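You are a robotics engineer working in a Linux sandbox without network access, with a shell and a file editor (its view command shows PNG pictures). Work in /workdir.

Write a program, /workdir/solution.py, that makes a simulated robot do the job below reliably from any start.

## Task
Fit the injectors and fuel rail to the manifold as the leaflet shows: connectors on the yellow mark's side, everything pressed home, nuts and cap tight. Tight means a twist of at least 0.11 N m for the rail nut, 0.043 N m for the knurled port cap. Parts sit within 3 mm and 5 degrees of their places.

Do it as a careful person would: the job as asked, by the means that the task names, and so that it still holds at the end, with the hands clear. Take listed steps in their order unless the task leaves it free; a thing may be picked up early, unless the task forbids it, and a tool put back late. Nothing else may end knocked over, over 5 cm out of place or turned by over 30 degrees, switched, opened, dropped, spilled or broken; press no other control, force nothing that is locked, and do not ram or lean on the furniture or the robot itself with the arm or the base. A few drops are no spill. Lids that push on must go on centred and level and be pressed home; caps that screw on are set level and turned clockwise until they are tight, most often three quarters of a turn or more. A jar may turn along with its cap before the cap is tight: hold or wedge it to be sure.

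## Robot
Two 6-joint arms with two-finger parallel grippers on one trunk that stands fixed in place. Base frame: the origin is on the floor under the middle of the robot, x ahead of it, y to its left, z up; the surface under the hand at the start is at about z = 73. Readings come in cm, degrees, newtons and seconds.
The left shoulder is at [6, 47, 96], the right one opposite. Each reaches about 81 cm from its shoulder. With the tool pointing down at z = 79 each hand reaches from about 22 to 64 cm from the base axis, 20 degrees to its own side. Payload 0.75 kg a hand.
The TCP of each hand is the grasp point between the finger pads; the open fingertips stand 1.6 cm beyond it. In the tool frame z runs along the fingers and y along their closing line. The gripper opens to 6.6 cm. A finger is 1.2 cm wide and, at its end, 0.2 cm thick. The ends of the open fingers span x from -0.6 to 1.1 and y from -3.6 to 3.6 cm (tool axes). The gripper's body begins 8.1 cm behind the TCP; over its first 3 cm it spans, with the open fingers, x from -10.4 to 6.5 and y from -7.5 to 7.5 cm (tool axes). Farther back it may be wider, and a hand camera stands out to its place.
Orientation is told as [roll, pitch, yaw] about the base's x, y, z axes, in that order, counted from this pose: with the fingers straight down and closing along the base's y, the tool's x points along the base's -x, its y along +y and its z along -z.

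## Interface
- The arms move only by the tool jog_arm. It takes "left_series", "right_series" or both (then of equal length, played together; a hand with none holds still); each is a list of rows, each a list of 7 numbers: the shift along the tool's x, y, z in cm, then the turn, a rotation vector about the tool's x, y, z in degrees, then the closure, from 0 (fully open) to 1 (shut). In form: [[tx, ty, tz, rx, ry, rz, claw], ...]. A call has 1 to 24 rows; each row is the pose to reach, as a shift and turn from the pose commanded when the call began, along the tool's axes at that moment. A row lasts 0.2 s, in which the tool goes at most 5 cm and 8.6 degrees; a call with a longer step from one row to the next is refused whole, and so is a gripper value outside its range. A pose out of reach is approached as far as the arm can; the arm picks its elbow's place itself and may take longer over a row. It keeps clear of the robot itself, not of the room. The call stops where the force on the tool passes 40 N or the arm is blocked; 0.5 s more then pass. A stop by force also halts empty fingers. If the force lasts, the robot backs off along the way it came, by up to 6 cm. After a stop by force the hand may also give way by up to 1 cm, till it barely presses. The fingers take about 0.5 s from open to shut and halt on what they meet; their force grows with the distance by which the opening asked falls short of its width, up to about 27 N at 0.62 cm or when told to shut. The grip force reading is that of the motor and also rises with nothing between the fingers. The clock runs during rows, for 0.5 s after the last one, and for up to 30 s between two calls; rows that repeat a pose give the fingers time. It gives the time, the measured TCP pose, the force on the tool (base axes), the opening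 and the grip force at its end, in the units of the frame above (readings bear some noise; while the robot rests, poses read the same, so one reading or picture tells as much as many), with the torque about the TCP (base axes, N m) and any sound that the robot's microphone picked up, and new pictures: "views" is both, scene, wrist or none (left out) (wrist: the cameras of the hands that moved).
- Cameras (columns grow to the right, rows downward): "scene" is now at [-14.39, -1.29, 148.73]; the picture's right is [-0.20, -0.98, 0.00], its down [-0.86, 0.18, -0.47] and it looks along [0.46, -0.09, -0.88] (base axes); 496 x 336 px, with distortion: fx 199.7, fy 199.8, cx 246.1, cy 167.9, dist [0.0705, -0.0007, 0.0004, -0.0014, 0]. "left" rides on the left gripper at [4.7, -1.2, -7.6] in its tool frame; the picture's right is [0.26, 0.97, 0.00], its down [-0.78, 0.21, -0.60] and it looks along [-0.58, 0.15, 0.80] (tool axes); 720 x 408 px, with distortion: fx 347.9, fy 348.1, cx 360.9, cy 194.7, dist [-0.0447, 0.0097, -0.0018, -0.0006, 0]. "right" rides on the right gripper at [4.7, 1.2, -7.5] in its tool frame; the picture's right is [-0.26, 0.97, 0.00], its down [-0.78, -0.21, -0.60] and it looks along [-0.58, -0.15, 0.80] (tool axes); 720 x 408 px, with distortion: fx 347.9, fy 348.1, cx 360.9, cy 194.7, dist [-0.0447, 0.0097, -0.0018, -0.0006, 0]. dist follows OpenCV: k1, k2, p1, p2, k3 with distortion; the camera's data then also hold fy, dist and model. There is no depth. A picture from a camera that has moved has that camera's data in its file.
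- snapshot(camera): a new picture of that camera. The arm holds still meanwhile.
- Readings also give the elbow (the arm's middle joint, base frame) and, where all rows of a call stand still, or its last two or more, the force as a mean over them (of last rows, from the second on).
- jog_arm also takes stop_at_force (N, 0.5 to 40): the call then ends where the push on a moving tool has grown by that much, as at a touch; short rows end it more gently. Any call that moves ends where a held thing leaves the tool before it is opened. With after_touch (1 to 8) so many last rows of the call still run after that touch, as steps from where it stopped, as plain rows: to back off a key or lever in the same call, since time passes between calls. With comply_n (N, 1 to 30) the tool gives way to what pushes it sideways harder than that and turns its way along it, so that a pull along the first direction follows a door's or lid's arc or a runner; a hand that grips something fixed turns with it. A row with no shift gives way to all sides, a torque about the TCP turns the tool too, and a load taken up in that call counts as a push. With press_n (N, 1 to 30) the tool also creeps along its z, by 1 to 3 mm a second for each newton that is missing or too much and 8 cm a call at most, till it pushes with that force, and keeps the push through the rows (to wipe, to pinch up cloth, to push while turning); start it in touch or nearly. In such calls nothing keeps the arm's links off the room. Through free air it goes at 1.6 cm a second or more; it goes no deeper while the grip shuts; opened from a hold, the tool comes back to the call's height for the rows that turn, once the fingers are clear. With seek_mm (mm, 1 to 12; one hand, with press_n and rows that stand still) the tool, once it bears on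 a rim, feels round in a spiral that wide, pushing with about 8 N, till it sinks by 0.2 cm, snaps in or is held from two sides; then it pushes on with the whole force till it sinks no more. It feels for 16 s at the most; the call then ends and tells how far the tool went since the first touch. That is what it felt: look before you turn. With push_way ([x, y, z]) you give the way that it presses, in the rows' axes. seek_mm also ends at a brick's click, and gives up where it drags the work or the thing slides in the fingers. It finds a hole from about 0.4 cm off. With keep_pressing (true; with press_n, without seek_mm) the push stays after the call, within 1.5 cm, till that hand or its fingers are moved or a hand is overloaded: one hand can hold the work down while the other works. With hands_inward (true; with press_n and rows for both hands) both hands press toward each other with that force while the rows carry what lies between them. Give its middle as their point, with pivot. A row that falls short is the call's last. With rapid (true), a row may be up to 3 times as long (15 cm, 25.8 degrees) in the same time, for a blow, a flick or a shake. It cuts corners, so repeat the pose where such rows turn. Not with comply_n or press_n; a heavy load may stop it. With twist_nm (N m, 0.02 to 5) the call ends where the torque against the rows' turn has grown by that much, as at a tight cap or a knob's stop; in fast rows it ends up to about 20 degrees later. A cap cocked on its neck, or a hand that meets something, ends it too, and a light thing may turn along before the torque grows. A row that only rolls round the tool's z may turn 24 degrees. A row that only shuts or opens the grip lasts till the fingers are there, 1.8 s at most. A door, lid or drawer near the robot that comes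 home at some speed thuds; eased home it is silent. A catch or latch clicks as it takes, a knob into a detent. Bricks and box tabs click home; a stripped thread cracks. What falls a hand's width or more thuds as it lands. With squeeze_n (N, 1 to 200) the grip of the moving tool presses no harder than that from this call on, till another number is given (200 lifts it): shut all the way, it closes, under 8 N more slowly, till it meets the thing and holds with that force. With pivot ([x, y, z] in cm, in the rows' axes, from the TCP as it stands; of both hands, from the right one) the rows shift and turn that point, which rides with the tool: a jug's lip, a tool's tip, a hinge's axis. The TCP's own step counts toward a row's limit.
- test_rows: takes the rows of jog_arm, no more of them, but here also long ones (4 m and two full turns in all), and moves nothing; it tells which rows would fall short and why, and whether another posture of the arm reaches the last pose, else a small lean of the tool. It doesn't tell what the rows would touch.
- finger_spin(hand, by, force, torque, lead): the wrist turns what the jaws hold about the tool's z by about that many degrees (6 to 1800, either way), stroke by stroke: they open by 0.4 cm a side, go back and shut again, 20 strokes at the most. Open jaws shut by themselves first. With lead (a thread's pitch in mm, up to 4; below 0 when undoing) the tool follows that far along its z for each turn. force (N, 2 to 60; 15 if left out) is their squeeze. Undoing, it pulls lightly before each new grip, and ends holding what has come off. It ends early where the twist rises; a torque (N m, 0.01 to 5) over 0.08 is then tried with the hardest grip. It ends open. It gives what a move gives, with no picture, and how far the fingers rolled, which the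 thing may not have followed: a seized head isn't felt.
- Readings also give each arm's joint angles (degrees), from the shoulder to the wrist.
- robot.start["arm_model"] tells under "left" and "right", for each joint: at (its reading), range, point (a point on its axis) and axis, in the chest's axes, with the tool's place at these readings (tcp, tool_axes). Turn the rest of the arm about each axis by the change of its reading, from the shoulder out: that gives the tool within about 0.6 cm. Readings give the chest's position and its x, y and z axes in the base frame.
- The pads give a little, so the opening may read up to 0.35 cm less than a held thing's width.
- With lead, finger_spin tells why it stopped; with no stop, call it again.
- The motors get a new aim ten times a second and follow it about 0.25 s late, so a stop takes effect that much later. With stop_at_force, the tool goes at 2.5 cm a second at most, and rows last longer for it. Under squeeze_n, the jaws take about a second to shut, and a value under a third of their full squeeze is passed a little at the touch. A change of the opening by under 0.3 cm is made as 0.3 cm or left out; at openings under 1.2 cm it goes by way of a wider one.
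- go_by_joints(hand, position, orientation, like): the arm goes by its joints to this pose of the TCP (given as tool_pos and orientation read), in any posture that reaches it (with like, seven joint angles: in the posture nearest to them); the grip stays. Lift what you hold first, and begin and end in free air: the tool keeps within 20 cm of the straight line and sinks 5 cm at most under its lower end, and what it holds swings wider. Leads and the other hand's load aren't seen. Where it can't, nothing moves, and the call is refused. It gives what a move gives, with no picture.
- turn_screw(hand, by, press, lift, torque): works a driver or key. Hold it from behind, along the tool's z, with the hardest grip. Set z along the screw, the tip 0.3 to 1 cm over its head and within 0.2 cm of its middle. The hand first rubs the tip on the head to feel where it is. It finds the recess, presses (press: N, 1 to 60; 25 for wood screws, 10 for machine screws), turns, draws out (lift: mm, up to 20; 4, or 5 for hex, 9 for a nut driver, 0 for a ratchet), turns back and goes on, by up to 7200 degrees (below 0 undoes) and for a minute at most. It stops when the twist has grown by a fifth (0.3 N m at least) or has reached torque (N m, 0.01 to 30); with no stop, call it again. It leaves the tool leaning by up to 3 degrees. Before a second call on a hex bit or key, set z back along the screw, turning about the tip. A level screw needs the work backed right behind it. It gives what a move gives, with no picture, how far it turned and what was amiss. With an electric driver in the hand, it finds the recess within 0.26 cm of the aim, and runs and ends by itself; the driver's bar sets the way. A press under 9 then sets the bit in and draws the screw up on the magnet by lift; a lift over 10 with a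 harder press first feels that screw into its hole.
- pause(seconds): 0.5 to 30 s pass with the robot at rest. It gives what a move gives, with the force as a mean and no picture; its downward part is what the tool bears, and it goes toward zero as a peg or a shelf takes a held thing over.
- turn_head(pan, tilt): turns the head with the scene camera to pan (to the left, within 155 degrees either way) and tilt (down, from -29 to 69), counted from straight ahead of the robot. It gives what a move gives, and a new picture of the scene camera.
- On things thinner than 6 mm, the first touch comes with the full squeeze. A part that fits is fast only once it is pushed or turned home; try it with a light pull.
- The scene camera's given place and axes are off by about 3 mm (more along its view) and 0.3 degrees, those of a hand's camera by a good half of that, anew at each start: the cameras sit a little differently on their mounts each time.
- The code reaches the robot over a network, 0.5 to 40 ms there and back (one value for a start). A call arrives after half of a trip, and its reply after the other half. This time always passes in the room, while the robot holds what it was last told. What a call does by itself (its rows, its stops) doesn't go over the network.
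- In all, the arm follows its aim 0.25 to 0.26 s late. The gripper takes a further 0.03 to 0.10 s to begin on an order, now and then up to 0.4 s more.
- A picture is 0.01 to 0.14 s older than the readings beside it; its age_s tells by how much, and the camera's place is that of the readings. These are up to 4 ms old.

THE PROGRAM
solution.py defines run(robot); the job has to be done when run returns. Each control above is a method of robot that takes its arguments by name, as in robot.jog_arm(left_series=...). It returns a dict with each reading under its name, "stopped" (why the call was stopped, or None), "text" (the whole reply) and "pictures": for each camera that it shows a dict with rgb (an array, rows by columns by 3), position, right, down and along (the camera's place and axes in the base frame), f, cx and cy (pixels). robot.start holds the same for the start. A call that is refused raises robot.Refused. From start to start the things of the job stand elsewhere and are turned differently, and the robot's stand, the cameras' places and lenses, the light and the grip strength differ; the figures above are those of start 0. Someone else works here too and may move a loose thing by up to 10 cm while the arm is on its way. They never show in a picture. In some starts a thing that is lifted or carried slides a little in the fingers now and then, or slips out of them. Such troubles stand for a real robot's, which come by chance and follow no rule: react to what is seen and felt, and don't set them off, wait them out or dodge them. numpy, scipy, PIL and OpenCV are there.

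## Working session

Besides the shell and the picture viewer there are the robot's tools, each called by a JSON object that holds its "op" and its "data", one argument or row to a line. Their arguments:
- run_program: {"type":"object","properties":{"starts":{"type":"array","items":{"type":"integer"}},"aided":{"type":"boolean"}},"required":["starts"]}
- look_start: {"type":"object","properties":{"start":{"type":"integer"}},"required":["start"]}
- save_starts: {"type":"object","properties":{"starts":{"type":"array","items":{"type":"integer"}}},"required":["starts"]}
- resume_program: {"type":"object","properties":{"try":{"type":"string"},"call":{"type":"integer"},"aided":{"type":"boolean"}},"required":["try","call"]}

Start 0 reads:
clock: 0.0
left_tool_pos: [31.04, 16.88, 106.26]
left_orientation: [0.6, 0.5, -0.1]
left_contact_force: [0.5, -0.2, -1.3]
left_wrist_torque: [0.0, -0.01, -0.01]
left_grip_width: 6.6
left_grip_force: 0.0
left_joint angles: [50.3, 6.8, 0.0, 81.0, 0.1, 93.1, 50.1]
left_elbow: [12.02, 39.69, 125.1]
right_tool_pos: [34.14, -8.82, 103.38]
right_orientation: [-0.7, 0.5, 0.3]
right_contact_force: [-0.3, -0.7, -0.3]
right_wrist_torque: [-0.04, -0.01, -0.02]
right_grip_width: 6.6
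right_grip_force: 0.1
right_joint angles: [53.6, 24.4, 0.0, 60.8, 0.0, 95.7, 53.2]
right_elbow: [16.6, -32.7, 120.92]
chest position: [0.0, 0.01, 96.0]
chest axes: [[1.0, 0.0, 0.0], [0.0, 1.0, 0.0], [0.0, 0.0, 1.0]]
head pan, tilt: [-11.5, 61.9]
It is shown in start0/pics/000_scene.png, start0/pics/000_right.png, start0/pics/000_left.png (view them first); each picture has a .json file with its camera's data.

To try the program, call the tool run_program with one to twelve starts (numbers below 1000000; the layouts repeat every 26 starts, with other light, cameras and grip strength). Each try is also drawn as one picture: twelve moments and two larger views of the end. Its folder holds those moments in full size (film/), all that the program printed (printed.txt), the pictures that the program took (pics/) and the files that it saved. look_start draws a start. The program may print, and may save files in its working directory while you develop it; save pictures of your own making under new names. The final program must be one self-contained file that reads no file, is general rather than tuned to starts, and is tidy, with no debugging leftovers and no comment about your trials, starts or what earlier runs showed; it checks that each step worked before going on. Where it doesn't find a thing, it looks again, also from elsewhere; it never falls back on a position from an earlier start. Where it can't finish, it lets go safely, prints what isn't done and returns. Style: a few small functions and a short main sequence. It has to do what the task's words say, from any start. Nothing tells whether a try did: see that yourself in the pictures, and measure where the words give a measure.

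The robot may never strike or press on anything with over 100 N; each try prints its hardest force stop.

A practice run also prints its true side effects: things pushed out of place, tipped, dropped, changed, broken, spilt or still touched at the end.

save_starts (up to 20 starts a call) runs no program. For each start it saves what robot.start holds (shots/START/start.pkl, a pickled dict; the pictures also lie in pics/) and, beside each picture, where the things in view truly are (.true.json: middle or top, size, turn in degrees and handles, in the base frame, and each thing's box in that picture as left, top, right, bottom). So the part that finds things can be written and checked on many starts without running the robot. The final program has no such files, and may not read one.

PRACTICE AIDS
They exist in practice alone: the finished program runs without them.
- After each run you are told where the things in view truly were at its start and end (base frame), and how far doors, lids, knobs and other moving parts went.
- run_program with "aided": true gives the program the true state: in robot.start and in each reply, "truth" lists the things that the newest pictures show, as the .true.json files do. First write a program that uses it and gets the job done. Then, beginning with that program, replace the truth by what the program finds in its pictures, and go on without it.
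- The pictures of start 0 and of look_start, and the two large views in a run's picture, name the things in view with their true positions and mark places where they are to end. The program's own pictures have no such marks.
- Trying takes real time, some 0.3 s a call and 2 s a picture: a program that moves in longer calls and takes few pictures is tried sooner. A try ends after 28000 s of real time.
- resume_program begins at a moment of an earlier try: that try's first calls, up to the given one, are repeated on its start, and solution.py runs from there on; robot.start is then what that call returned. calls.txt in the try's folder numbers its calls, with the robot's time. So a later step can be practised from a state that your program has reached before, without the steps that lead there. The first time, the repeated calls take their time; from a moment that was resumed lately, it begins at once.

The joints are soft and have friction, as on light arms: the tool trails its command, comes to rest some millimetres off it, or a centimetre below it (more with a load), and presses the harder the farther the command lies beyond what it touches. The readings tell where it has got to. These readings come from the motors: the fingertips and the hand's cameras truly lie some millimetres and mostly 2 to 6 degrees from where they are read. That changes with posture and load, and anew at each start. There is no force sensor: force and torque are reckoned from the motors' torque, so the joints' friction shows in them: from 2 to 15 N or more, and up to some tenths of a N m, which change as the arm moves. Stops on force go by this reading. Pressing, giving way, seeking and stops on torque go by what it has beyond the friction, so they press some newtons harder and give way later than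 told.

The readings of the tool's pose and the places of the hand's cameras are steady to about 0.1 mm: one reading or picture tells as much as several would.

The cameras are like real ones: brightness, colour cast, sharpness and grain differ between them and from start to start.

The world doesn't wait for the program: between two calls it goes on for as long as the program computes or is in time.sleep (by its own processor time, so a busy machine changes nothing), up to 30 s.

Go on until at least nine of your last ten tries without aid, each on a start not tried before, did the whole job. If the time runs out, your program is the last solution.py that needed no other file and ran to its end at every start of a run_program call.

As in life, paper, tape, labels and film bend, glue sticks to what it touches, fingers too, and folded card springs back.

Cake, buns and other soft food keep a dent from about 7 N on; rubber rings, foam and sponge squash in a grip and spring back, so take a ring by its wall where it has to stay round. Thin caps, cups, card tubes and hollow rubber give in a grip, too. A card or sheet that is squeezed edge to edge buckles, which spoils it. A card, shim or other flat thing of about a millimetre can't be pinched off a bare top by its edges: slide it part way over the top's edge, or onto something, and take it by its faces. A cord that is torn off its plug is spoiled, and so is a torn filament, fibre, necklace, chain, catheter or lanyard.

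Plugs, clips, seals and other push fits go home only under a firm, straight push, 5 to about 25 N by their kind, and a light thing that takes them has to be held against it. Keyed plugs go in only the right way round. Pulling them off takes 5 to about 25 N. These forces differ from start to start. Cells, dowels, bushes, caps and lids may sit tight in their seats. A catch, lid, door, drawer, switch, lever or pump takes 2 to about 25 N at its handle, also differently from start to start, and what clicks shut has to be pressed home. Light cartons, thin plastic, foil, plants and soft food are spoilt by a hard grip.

```bash
cd /workdir; ls -laR . | head -50; cat start0/pics/*.json
```

```text
.:
total 16
drwxr-xr-x  4 agent agent 4096 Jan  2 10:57 .
drwxr-xr-x 22 root  root  4096 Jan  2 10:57 ..
drwxr-xr-x  2 agent agent 4096 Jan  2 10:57 pics
drwxr-xr-x  3 agent agent 4096 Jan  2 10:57 start0

./pics:
total 8
drwxr-xr-x 2 agent agent 4096 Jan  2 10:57 .
drwxr-xr-x 4 agent agent 4096 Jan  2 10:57 ..

./start0:
total 12
drwxr-xr-x 3 agent agent 4096 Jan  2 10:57 .
drwxr-xr-x 4 agent agent 4096 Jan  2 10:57 ..
drwxr-xr-x 2 agent agent 4096 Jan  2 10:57 pics

./start0/pics:
total 1088
drwxr-xr-x 2 agent agent   4096 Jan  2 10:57 .
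drwxr-xr-x 3 agent agent   4096 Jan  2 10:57 ..
-rw-r--r-- 1 agent agent    276 Jan  1  1970 000_left.json
-rw-r--r-- 1 agent agent 451763 Jan  1  1970 000_left.png
-rw-r--r-- 1 agent agent    275 Jan  1  1970 000_right.json
-rw-r--r-- 1 agent agent 386196 Jan  1  1970 000_right.png
-rw-r--r-- 1 agent agent    276 Jan  1  1970 000_scene.json
-rw-r--r-- 1 agent agent 248697 Jan  1  1970 000_scene.png
{"position": [26.33, 15.61, 113.84], "right": [-0.2554, 0.9668, 0.0121], "down": [0.7813, 0.1989, 0.5916], "along": [0.5696, 0.1605, -0.8061], "f": 347.9, "cx": 360.9, "cy": 194.7, "fy": 348.1, "dist": [-0.0447, 0.0097, -0.0018, -0.0006, 0], "model": "radial", "age_s": 0.045}{"position": [29.5, -7.48, 110.89], "right": [0.249, 0.9684, -0.014], "down": [0.7823, -0.1925, 0.5925], "along": [0.5711, -0.1584, -0.8055], "f": 347.9, "cx": 360.9, "cy": 194.7, "fy": 348.1, "dist": [-0.0447, 0.0097, -0.0018, -0.0006, 0], "model": "radial", "age_s": 0.029}{"position": [-14.39, -1.29, 148.73], "right": [-0.1996, -0.9799, 0.0], "down": [-0.8645, 0.1761, -0.4707], "along": [0.4613, -0.094, -0.8823], "f": 199.7, "cx": 246.1, "cy": 167.9, "fy": 199.8, "dist": [0.0705, -0.0007, 0.0004, -0.0014, 0], "model": "radial", "age_s": 0.031}
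```

View /workdir/start0/pics/000_scene.png

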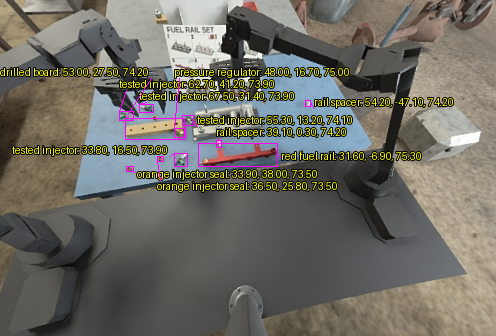

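View /workdir/start0/pics/000_right.png

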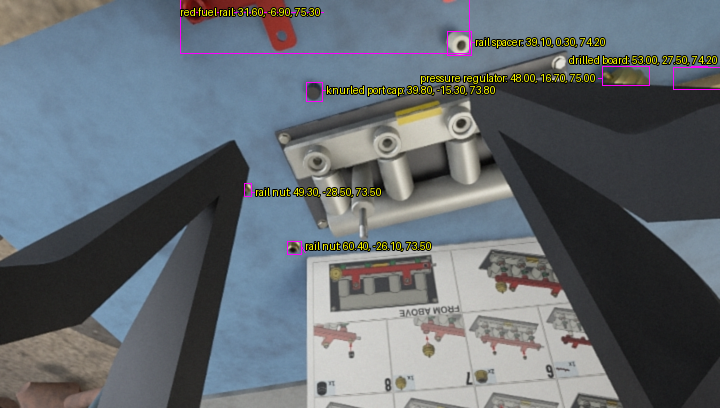

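View /workdir/start0/pics/000_left.png

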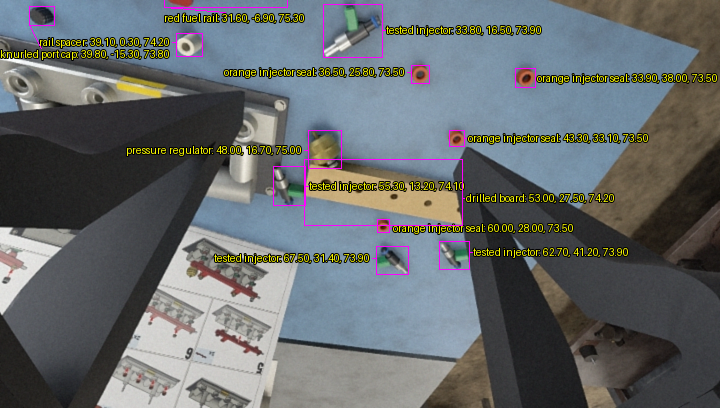

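{"op": "save_starts", "data": {
  "starts": [0,1,2,3,4,5,6,7,8,9,10,11,12]
}}

```text
shots/0: start.pkl, pics/000_scene.true.json, pics/000_right.true.json, pics/000_left.true.json
shots/1: start.pkl, pics/000_scene.true.json, pics/000_right.true.json, pics/000_left.true.json
shots/2: start.pkl, pics/000_scene.true.json, pics/000_right.true.json, pics/000_left.true.json
shots/3: start.pkl, pics/000_scene.true.json, pics/000_right.true.json, pics/000_left.true.json
shots/4: start.pkl, pics/000_scene.true.json, pics/000_right.true.json, pics/000_left.true.json
shots/5: start.pkl, pics/000_scene.true.json, pics/000_right.true.json, pics/000_left.true.json
shots/6: start.pkl, pics/000_scene.true.json, pics/000_right.true.json, pics/000_left.true.json
shots/7: start.pkl, pics/000_scene.true.json, pics/000_right.true.json, pics/000_left.true.json
shots/8: start.pkl, pics/000_scene.true.json, pics/000_right.true.json, pics/000_left.true.json
shots/9: start.pkl, pics/000_scene.true.json, pics/000_right.true.json, pics/000_left.true.json
shots/10: start.pkl, pics/000_scene.true.json, pics/000_right.true.json, pics/000_left.true.json
shots/11: start.pkl, pics/000_scene.true.json, pics/000_right.true.json, pics/000_left.true.json
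shots/12: start.pkl, pics/000_scene.true.json, pics/000_right.true.json, pics/000_left.true.json
```

{"op": "look_start", "data": {
  "start": 1
}}

```text
clock: 0.0
left_tool_pos: [35.59, 21.81, 104.95]
left_orientation: [0.5, 0.6, -0.1]
left_contact_force: [-0.2, 0.2, -0.4]
left_wrist_torque: [-0.02, -0.04, 0.0]
left_grip_width: 6.61
left_grip_force: 0.1
left_joint angles: [40.4, 6.1, 0.0, 84.4, 0.0, 90.3, 40.3]
left_elbow: [13.0, 41.09, 125.2]
right_tool_pos: [35.01, -3.92, 102.17]
right_orientation: [-0.9, 0.6, 0.2]
right_contact_force: [-0.6, -0.1, -0.1]
right_wrist_torque: [0.04, -0.03, -0.01]
right_grip_width: 6.61
right_grip_force: 0.0
right_joint angles: [56.0, 37.4, 0.0, 41.1, 0.0, 102.6, 55.8]
right_elbow: [18.79, -28.0, 116.2]
chest position: [-0.0, -0.0, 96.01]
chest axes: [[1.0, -0.0004, 0.0], [0.0004, 1.0, 0.0], [0.0, 0.0, 1.0]]
head pan, tilt: [3.6, 53.8]
pictures: runs/002_start1/pics/000_scene.png, runs/002_start1/pics/000_right.png, runs/002_start1/pics/000_left.png
```

```bash
cd /workdir; ls -R shots/0 runs; for c in scene left right; do echo $c; python3 -m json.tool --compact shots/0/pics/000_$c.true.json; done; python3 -c "
import pickle
d=pickle.load(open('shots/0/start.pkl','rb'))
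for k,v in d.items():
    if k=='pictures':
        for c,p in v.items(): print(c,{a:(b.shape if hasattr(b,'shape') else b) for a,b in p.items()})
    else: print(k,':',v)
"; nproc; free -g; python3 -V; pip list 2>/dev/null
```

```text
runs:
002_start1

runs/002_start1:
pics

runs/002_start1/pics:
000_left.json
000_left.png
000_right.json
000_right.png
000_scene.json
000_scene.png

shots/0:
pics
start.pkl

shots/0/pics:
000_left.json
000_left.png
000_left.true.json
000_right.json
000_right.png
000_right.true.json
000_scene.json
000_scene.png
000_scene.true.json
scene
{"time_s":0.0,"things":[{"name":"orange injector seal","centre":[60.0,28.0,73.5],"size":[1.9,1.9,1.1],"yaw":131.0,"tilt":0,"foot_top_z":[73.0,74.1]},{"name":"orange injector seal","centre":[43.3,33.1,73.5],"size":[1.9,1.9,1.1],"yaw":-151.0,"tilt":0,"foot_top_z":[73.0,74.1]},{"name":"orange injector seal","centre":[33.9,38.0,73.5],"size":[1.9,1.9,1.1],"yaw":87.0,"tilt":0,"foot_top_z":[73.0,74.1],"box":[126,166,133,171]},{"name":"orange injector seal","centre":[36.5,25.8,73.5],"size":[1.9,1.9,1.1],"yaw":62.0,"tilt":0,"foot_top_z":[73.0,74.1],"box":[157,156,163,161]},{"name":"rail spacer","centre":[39.1,0.3,74.2],"size":[1.8,1.8,2.5],"yaw":111.0,"tilt":0,"foot_top_z":[73.0,75.5],"box":[216,140,221,147]},{"name":"rail spacer","centre":[54.2,-47.1,74.2],"size":[1.8,1.8,2.5],"yaw":-170.0,"tilt":0,"foot_top_z":[73.0,75.5],"box":[305,100,310,106]},{"name":"red fuel rail","centre":[31.6,-6.9,75.3],"size":[33.4,6.5,4.7],"yaw":-91.0,"tilt":0,"foot_top_z":[73.0,77.7],"box":[198,143,277,166]},{"name":"tested injector","centre":[55.3,13.2,74.1],"size":[1.7,3.7,7.0],"yaw":17.0,"tilt":98,"foot_top_z":[72.7,75.5],"box":[182,115,193,125]},{"name":"tested injector","centre":[33.8,16.5,73.9],"size":[1.7,3.7,7.0],"yaw":26.0,"tilt":90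,"foot_top_z":[73.0,74.7],"box":[174,153,187,166]},{"name":"tested injector","centre":[67.5,31.4,73.9],"size":[1.7,3.7,7.0],"yaw":122.0,"tilt":90,"foot_top_z":[73.0,74.7],"box":[139,104,153,112]},{"name":"tested injector","centre":[62.7,41.2,73.9],"size":[1.7,3.7,7.0],"yaw":-62.0,"tilt":90,"foot_top_z":[73.0,74.7],"box":[119,111,133,120]},{"name":"rail nut","centre":[60.4,-26.1,73.5],"size":[1.4,1.6,1.0],"yaw":-149.0,"tilt":0,"foot_top_z":[73.0,74.0]},{"name":"rail nut","centre":[49.3,-28.5,73.5],"size":[1.4,1.6,1.0],"yaw":35.0,"tilt":0,"foot_top_z":[73.0,74.0]},{"name":"pressure regulator","centre":[48.0,16.7,75.0],"size":[4.1,4.1,5.2],"yaw":168.0,"tilt":107,"foot_top_z":[71.7,78.3],"box":[174,128,185,137]},{"name":"knurled port cap","centre":[39.8,-15.3,73.8],"size":[1.6,1.6,1.5],"yaw":169.0,"tilt":0,"foot_top_z":[73.0,74.5]},{"name":"drilled board","centre":[53.0,27.5,74.2],"size":[24.4,5.2,2.4],"yaw":-90.0,"tilt":0,"foot_top_z":[73.0,75.4],"box":[125,118,184,139]}]}
left
{"time_s":0.0,"things":[{"name":"orange injector seal","centre":[60.0,28.0,73.5],"size":[1.9,1.9,1.1],"yaw":131.0,"tilt":0,"foot_top_z":[73.0,74.1],"box":[377,219,389,232]},{"name":"orange injector seal","centre":[43.3,33.1,73.5],"size":[1.9,1.9,1.1],"yaw":-151.0,"tilt":0,"foot_top_z":[73.0,74.1],"box":[449,130,464,146]},{"name":"orange injector seal","centre":[33.9,38.0,73.5],"size":[1.9,1.9,1.1],"yaw":87.0,"tilt":0,"foot_top_z":[73.0,74.1],"box":[515,68,535,87]},{"name":"orange injector seal","centre":[36.5,25.8,73.5],"size":[1.9,1.9,1.1],"yaw":62.0,"tilt":0,"foot_top_z":[73.0,74.1],"box":[411,65,429,83]},{"name":"rail spacer","centre":[39.1,0.3,74.2],"size":[1.8,1.8,2.5],"yaw":111.0,"tilt":0,"foot_top_z":[73.0,75.5],"box":[176,33,202,56]},{"name":"rail spacer","centre":[54.2,-47.1,74.2],"size":[1.8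,1.8,2.5],"yaw":-170.0,"tilt":0,"foot_top_z":[73.0,75.5]},{"name":"red fuel rail","centre":[31.6,-6.9,75.3],"size":[33.4,6.5,4.7],"yaw":-91.0,"tilt":0,"foot_top_z":[73.0,77.7],"box":[164,-30,287,7]},{"name":"tested injector","centre":[55.3,13.2,74.1],"size":[1.7,3.7,7.0],"yaw":17.0,"tilt":98,"foot_top_z":[72.7,75.5],"box":[273,166,305,205]},{"name":"tested injector","centre":[33.8,16.5,73.9],"size":[1.7,3.7,7.0],"yaw":26.0,"tilt":90,"foot_top_z":[73.0,74.7],"box":[323,4,382,57]},{"name":"tested injector","centre":[67.5,31.4,73.9],"size":[1.7,3.7,7.0],"yaw":122.0,"tilt":90,"foot_top_z":[73.0,74.7],"box":[376,246,408,274]},{"name":"tested injector","centre":[62.7,41.2,73.9],"size":[1.7,3.7,7.0],"yaw":-62.0,"tilt":90,"foot_top_z":[73.0,74.7],"box":[439,241,469,269]},{"name":"rail nut","centre":[60.4,-26.1,73.5],"size":[1.4,1.6,1.0],"yaw":-149.0,"tilt":0,"foot_top_z":[73.0,74.0]},{"name":"rail nut","centre":[49.3,-28.5,73.5],"size":[1.4,1.6,1.0],"yaw":35.0,"tilt":0,"foot_top_z":[73.0,74.0]},{"name":"pressure regulator","centre":[48.0,16.7,75.0],"size":[4.1,4.1,5.2],"yaw":168.0,"tilt":107,"foot_top_z":[71.7,78.3],"box":[308,130,341,168]},{"name":"knurled port cap","centre":[39.8,-15.3,73.8],"size":[1.6,1.6,1.5],"yaw":169.0,"tilt":0,"foot_top_z":[73.0,74.5],"box":[29,6,54,25]},{"name":"drilled board","centre":[53.0,27.5,74.2],"size":[24.4,5.2,2.4],"yaw":-90.0,"tilt":0,"foot_top_z":[73.0,75.4],"box":[304,159,462,225]}]}
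right
{"time_s":0.0,"things":[{"name":"orange injector seal","centre":[60.0,28.0,73.5],"size":[1.9,1.9,1.1],"yaw":131.0,"tilt":0,"foot_top_z":[73.0,74.1]},{"name":"orange injector seal","centre":[43.3,33.1,73.5],"size":[1.9,1.9,1.1],"yaw":-151.0,"tilt":0,"foot_top_z":[73.0,74.1]},{"name":"orange injector seal","centre":[33.9,38.0,73.5],"size":[1.9,1.9,1.1],"yaw":87.0,"tilt":0,"foot_top_z":[73.0,74.1]},{"name":"orange injector seal","centre":[36.5,25.8,73.5],"size":[1.9,1.9,1.1],"yaw":62.0,"tilt":0,"foot_top_z":[73.0,74.1]},{"name":"rail spacer","centre":[39.1,0.3,74.2],"size":[1.8,1.8,2.5],"yaw":111.0,"tilt":0,"foot_top_z":[73.0,75.5],"box":[447,31,471,55]},{"name":"rail spacer","centre":[54.2,-47.1,74.2],"size":[1.8,1.8,2.5],"yaw":-170.0,"tilt":0,"foot_top_z":[73.0,75.5]},{"name":"red fuel rail","centre":[31.6,-6.9,75.3],"size":[33.4,6.5,4.7],"yaw":-91.0,"tilt":0,"foot_top_z":[73.0,77.7],"box":[180,-29,469,53]},{"name":"tested injector","centre":[55.3,13.2,74.1],"size":[1.7,3.7,7.0],"yaw":17.0,"tilt":98,"foot_top_z":[72.7,75.5]},{"name":"tested injector","centre":[33.8,16.5,73.9],"size":[1.7,3.7,7.0],"yaw":26.0,"tilt":90,"foot_top_z":[73.0,74.7]},{"name":"tested injector","centre":[67.5,31.4,73.9],"size":[1.7,3.7,7.0],"yaw":122.0,"tilt":90,"foot_top_z":[73.0,74.7]},{"name":"tested injector","centre":[62.7,41.2,73.9],"size":[1.7,3.7,7.0],"yaw":-62.0,"tilt":90,"foot_top_z":[73.0,74.7]},{"name":"rail nut","centre":[60.4,-26.1,73.5],"size":[1.4,1.6,1.0],"yaw":-149.0,"tilt":0,"foot_top_z":[73.0,74.0],"box":[287,241,301,254]},{"name":"rail nut","centre":[49.3,-28.5,73.5],"size":[1.4,1.6,1.0],"yaw":35.0,"tilt":0,"foot_top_z":[73.0,74.0],"box":[244,183,251,196]},{"name":"pressure regulator","centre":[48.0,16.7,75.0],"size":[4.1,4.1,5.2],"yaw":168.0,"tilt":107,"foot_top_z":[71.7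,78.3],"box":[602,66,649,85]},{"name":"knurled port cap","centre":[39.8,-15.3,73.8],"size":[1.6,1.6,1.5],"yaw":169.0,"tilt":0,"foot_top_z":[73.0,74.5],"box":[306,82,322,101]},{"name":"drilled board","centre":[53.0,27.5,74.2],"size":[24.4,5.2,2.4],"yaw":-90.0,"tilt":0,"foot_top_z":[73.0,75.4],"box":[673,67,741,89]}]}
stopped : None
text : clock: 0.0
left_tool_pos: [31.04, 16.88, 106.26]
left_orientation: [0.6, 0.5, -0.1]
left_contact_force: [0.5, -0.2, -1.3]
left_wrist_torque: [0.0, -0.01, -0.01]
left_grip_width: 6.6
left_grip_force: 0.0
left_joint angles: [50.3, 6.8, 0.0, 81.0, 0.1, 93.1, 50.1]
left_elbow: [12.02, 39.69, 125.1]
right_tool_pos: [34.14, -8.82, 103.38]
right_orientation: [-0.7, 0.5, 0.3]
right_contact_force: [-0.3, -0.7, -0.3]
right_wrist_torque: [-0.04, -0.01, -0.02]
right_grip_width: 6.6
right_grip_force: 0.1
right_joint angles: [53.6, 24.4, 0.0, 60.8, 0.0, 95.7, 53.2]
right_elbow: [16.6, -32.7, 120.92]
chest position: [0.0, 0.01, 96.0]
chest axes: [[1.0, 0.0, 0.0], [0.0, 1.0, 0.0], [0.0, 0.0, 1.0]]
head pan, tilt: [-11.5, 61.9]
clock : 0.0
left_tool_pos : [31.04, 16.88, 106.26]
left_orientation : [0.6, 0.5, -0.1]
left_contact_force : [0.5, -0.2, -1.3]
left_wrist_torque : [0.0, -0.01, -0.01]
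left_grip_width : 6.6
left_grip_force : 0.0
left_joint angles : [50.3, 6.8, 0.0, 81.0, 0.1, 93.1, 50.1]
left_elbow : [12.02, 39.69, 125.1]
right_tool_pos : [34.14, -8.82, 103.38]
right_orientation : [-0.7, 0.5, 0.3]
right_contact_force : [-0.3, -0.7, -0.3]
right_wrist_torque : [-0.04, -0.01, -0.02]
right_grip_width : 6.6
right_grip_force : 0.1
right_joint angles : [53.6, 24.4, 0.0, 60.8, 0.0, 95.7, 53.2]
right_elbow : [16.6, -32.7, 120.92]
chest position : [0.0, 0.01, 96.0]
chest axes : [[1.0, 0.0, 0.0], [0.0, 1.0, 0.0], [0.0, 0.0, 1.0]]
head pan, tilt : [-11.5, 61.9]
scene {'position': (3,), 'right': (3,), 'down': (3,), 'along': (3,), 'f': 199.7, 'cx': 246.1, 'cy': 167.9, 'fy': 199.8, 'dist': (5,), 'model': 'radial', 'age_s': 0.031, 'rgb': (336, 496, 3)}
right {'position': (3,), 'right': (3,), 'down': (3,), 'along': (3,), 'f': 347.9, 'cx': 360.9, 'cy': 194.7, 'fy': 348.1, 'dist': (5,), 'model': 'radial', 'age_s': 0.029, 'rgb': (408, 720, 3)}
left {'position': (3,), 'right': (3,), 'down': (3,), 'along': (3,), 'f': 347.9, 'cx': 360.9, 'cy': 194.7, 'fy': 348.1, 'dist': (5,), 'model': 'radial', 'age_s': 0.045, 'rgb': (408, 720, 3)}
arm_model : {'left': {'at': [50.25, 6.78, 0.0, 80.97, 0.08, 93.07, 50.1], 'range': [[-175.0, 175.0], [-104.0, 70.0], [0.0, 0.0], [2.0, 178.0], [-175.0, 175.0], [-105.0, 126.0], [-175.0, 175.0]], 'point': [[6.0, 47.0, -4.81], [6.0, 47.0, 0.0], [6.0, 47.0, 0.0], [12.05, 39.73, 29.09], [24.82, 24.37, 29.87], [31.21, 16.68, 30.27], [31.11, 16.79, 19.79]], 'axis': [[0.0, 0.0, -1.0], [0.7688, 0.6394, 0.0], [0.0, 0.0, 0.0], [0.7688, 0.6394, 0.0], [-0.6389, 0.7683, -0.0393], [0.7689, 0.6394, -0.0014], [0.0102, -0.0101, 0.9999]], 'slides': [False, False, False, False, False, False, False], 'tcp': [31.02, 16.88, 10.29], 'tool_axes': [[-1.0, 0.0019, 0.0094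], [0.002, 0.9999, 0.0101], [-0.0094, 0.0101, -0.9999]]}, 'right': {'at': [53.6, 24.43, 0.0, 60.79, 0.03, 95.66, 53.22], 'range': [[-175.0, 175.0], [-104.0, 70.0], [0.0, 0.0], [2.0, 178.0], [-175.0, 175.0], [-105.0, 126.0], [-175.0, 175.0]], 'point': [[6.0, -47.0, -4.8], [6.0, -47.0, 0.0], [6.0, -47.0, 0.0], [16.58, -32.65, 24.85], [28.41, -16.61, 26.52], [34.32, -8.59, 27.35], [34.22, -8.71, 16.88]], 'axis': [[0.0, 0.0, 1.0], [-0.8049, 0.5934, 0.0], [0.0, 0.0, 0.0], [-0.8049, 0.5934, 0.0], [0.5914, 0.8021, 0.0834], [-0.8049, 0.5934, 0.0004], [-0.0095, -0.0121, -0.9999]], 'slides': [False, False, False, False, False, False, False], 'tcp': [34.14, -8.83, 7.38], 'tool_axes': [[-0.9999, -0.0058, 0.0087], [-0.0059, 0.9999, -0.012], [-0.0087, -0.0121, -0.9999]]}}
2
               total        used        free      shared  buff/cache   available
Mem:               3           0           3           0           0           3
Swap:              0           0           0
Python 3.13.15
```

View /workdir/runs/002_start1/pics/000_scene.png

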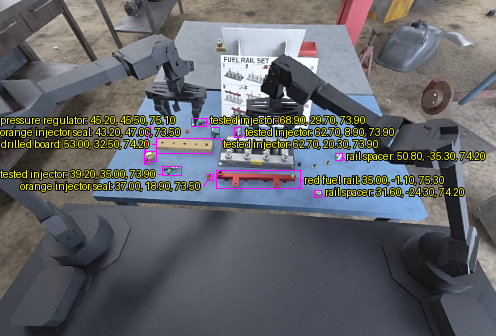

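View /workdir/runs/002_start1/pics/000_right.png

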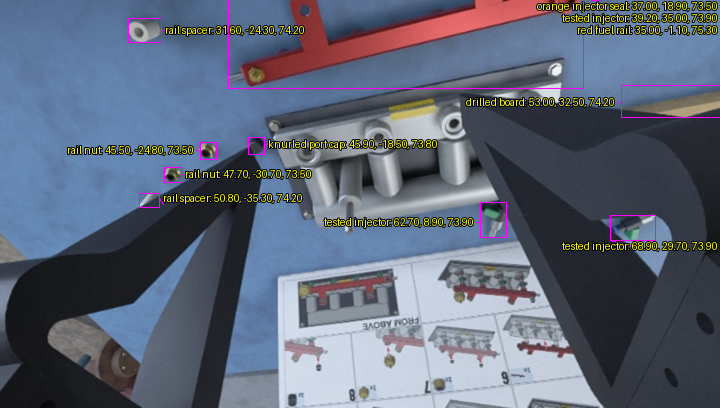

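View /workdir/runs/002_start1/pics/000_left.png

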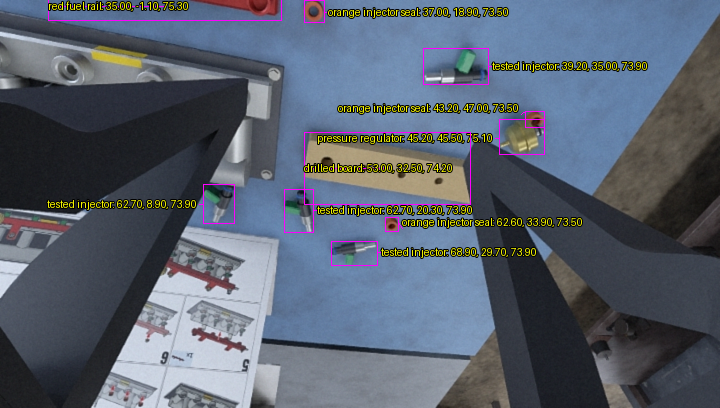

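```bash
cd /workdir; mkdir -p v; cat > v/mont.py <<'E'
import sys
from PIL import Image, ImageDraw
def mont(files,out,cols=3,scale=1.0,crop=None,labels=None):
    ims=[Image.open(f).convert('RGB') if isinstance(f,str) else Image.fromarray(f) for f in files]
    if crop: ims=[i.crop(crop) for i in ims]
    ims=[i.resize((int(i.width*scale),int(i.height*scale)),Image.LANCZOS) for i in ims]
    w=max(i.width for i in ims);h=max(i.height for i in ims)
    rows=(len(ims)+cols-1)//cols
    M=Image.new('RGB',(w*cols,h*rows))
    for k,i in enumerate(ims):
        M.paste(i,((k%cols)*w,(k//cols)*h))
        lab=labels[k] if labels else (files[k][-28:] if isinstance(files[k],str) else str(k))
        ImageDraw.Draw(M).text(((k%cols)*w+3,(k//cols)*h+3),lab,fill=(255,255,0))
    M.save(out)
if __name__=='__main__':
    mont(sys.argv[4:],sys.argv[1],int(sys.argv[2]),float(sys.argv[3]))
E
python3 v/mont.py v/a.png 4 1 $(for i in 0 1 2 3 4 5 6 7 8 9 10 11; do echo shots/$i/pics/000_scene.png; done); python3 -c "
import numpy,scipy,cv2,PIL;print(numpy.__version__,scipy.__version__,cv2.__version__,PIL.__version__)
import importlib
for m in ['torch','sklearn','skimage','matplotlib','mujoco','numba','jax']:
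    try: importlib.import_module(m);print(m,'ok')
    except Exception as e: print(m,'no')
"; which gcc g++ cc
```

```text
2.3.5 1.16.1 4.12.0 12.3.0
torch no
sklearn no
skimage no
matplotlib no
mujoco ok
numba no
jax nowhich: no gcc in (/usr/local/sbin:/usr/local/bin:/usr/sbin:/usr/bin:/sbin:/bin)
which: no g++ in (/usr/local/sbin:/usr/local/bin:/usr/sbin:/usr/bin:/sbin:/bin)
which: no cc in (/usr/local/sbin:/usr/local/bin:/usr/sbin:/usr/bin:/sbin:/bin)
```

View /workdir/v/a.png

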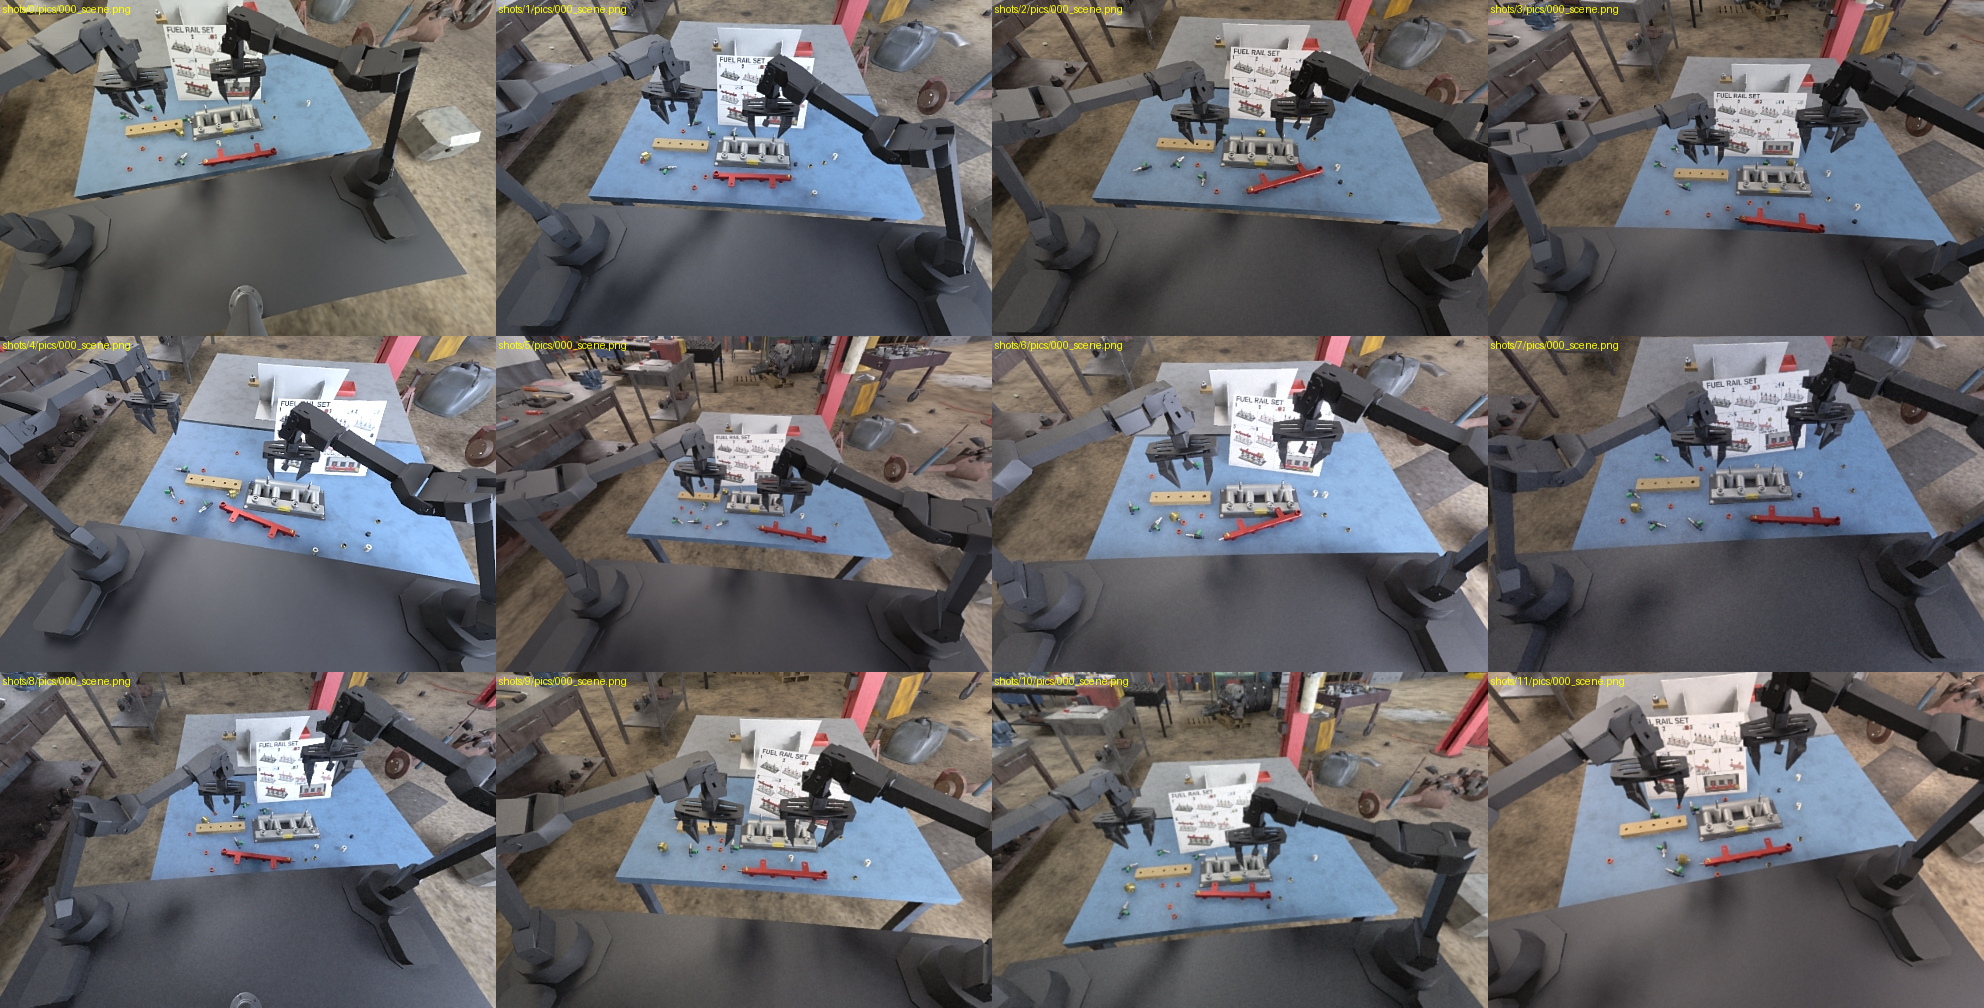

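{"op": "save_starts", "data": {
  "starts": [13,14,15,16,17,18,19,20,21,22,23,24,25]
}}

```text
shots/13: start.pkl, pics/000_scene.true.json, pics/000_right.true.json, pics/000_left.true.json
shots/14: start.pkl, pics/000_scene.true.json, pics/000_right.true.json, pics/000_left.true.json
shots/15: start.pkl, pics/000_scene.true.json, pics/000_right.true.json, pics/000_left.true.json
shots/16: start.pkl, pics/000_scene.true.json, pics/000_right.true.json, pics/000_left.true.json
shots/17: start.pkl, pics/000_scene.true.json, pics/000_right.true.json, pics/000_left.true.json
shots/18: start.pkl, pics/000_scene.true.json, pics/000_right.true.json, pics/000_left.true.json
shots/19: start.pkl, pics/000_scene.true.json, pics/000_right.true.json, pics/000_left.true.json
shots/20: start.pkl, pics/000_scene.true.json, pics/000_right.true.json, pics/000_left.true.json
shots/21: start.pkl, pics/000_scene.true.json, pics/000_right.true.json, pics/000_left.true.json
shots/22: start.pkl, pics/000_scene.true.json, pics/000_right.true.json, pics/000_left.true.json
shots/23: start.pkl, pics/000_scene.true.json, pics/000_right.true.json, pics/000_left.true.json
shots/24: start.pkl, pics/000_scene.true.json, pics/000_right.true.json, pics/000_left.true.json
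shots/25: start.pkl, pics/000_scene.true.json, pics/000_right.true.json, pics/000_left.true.json
```

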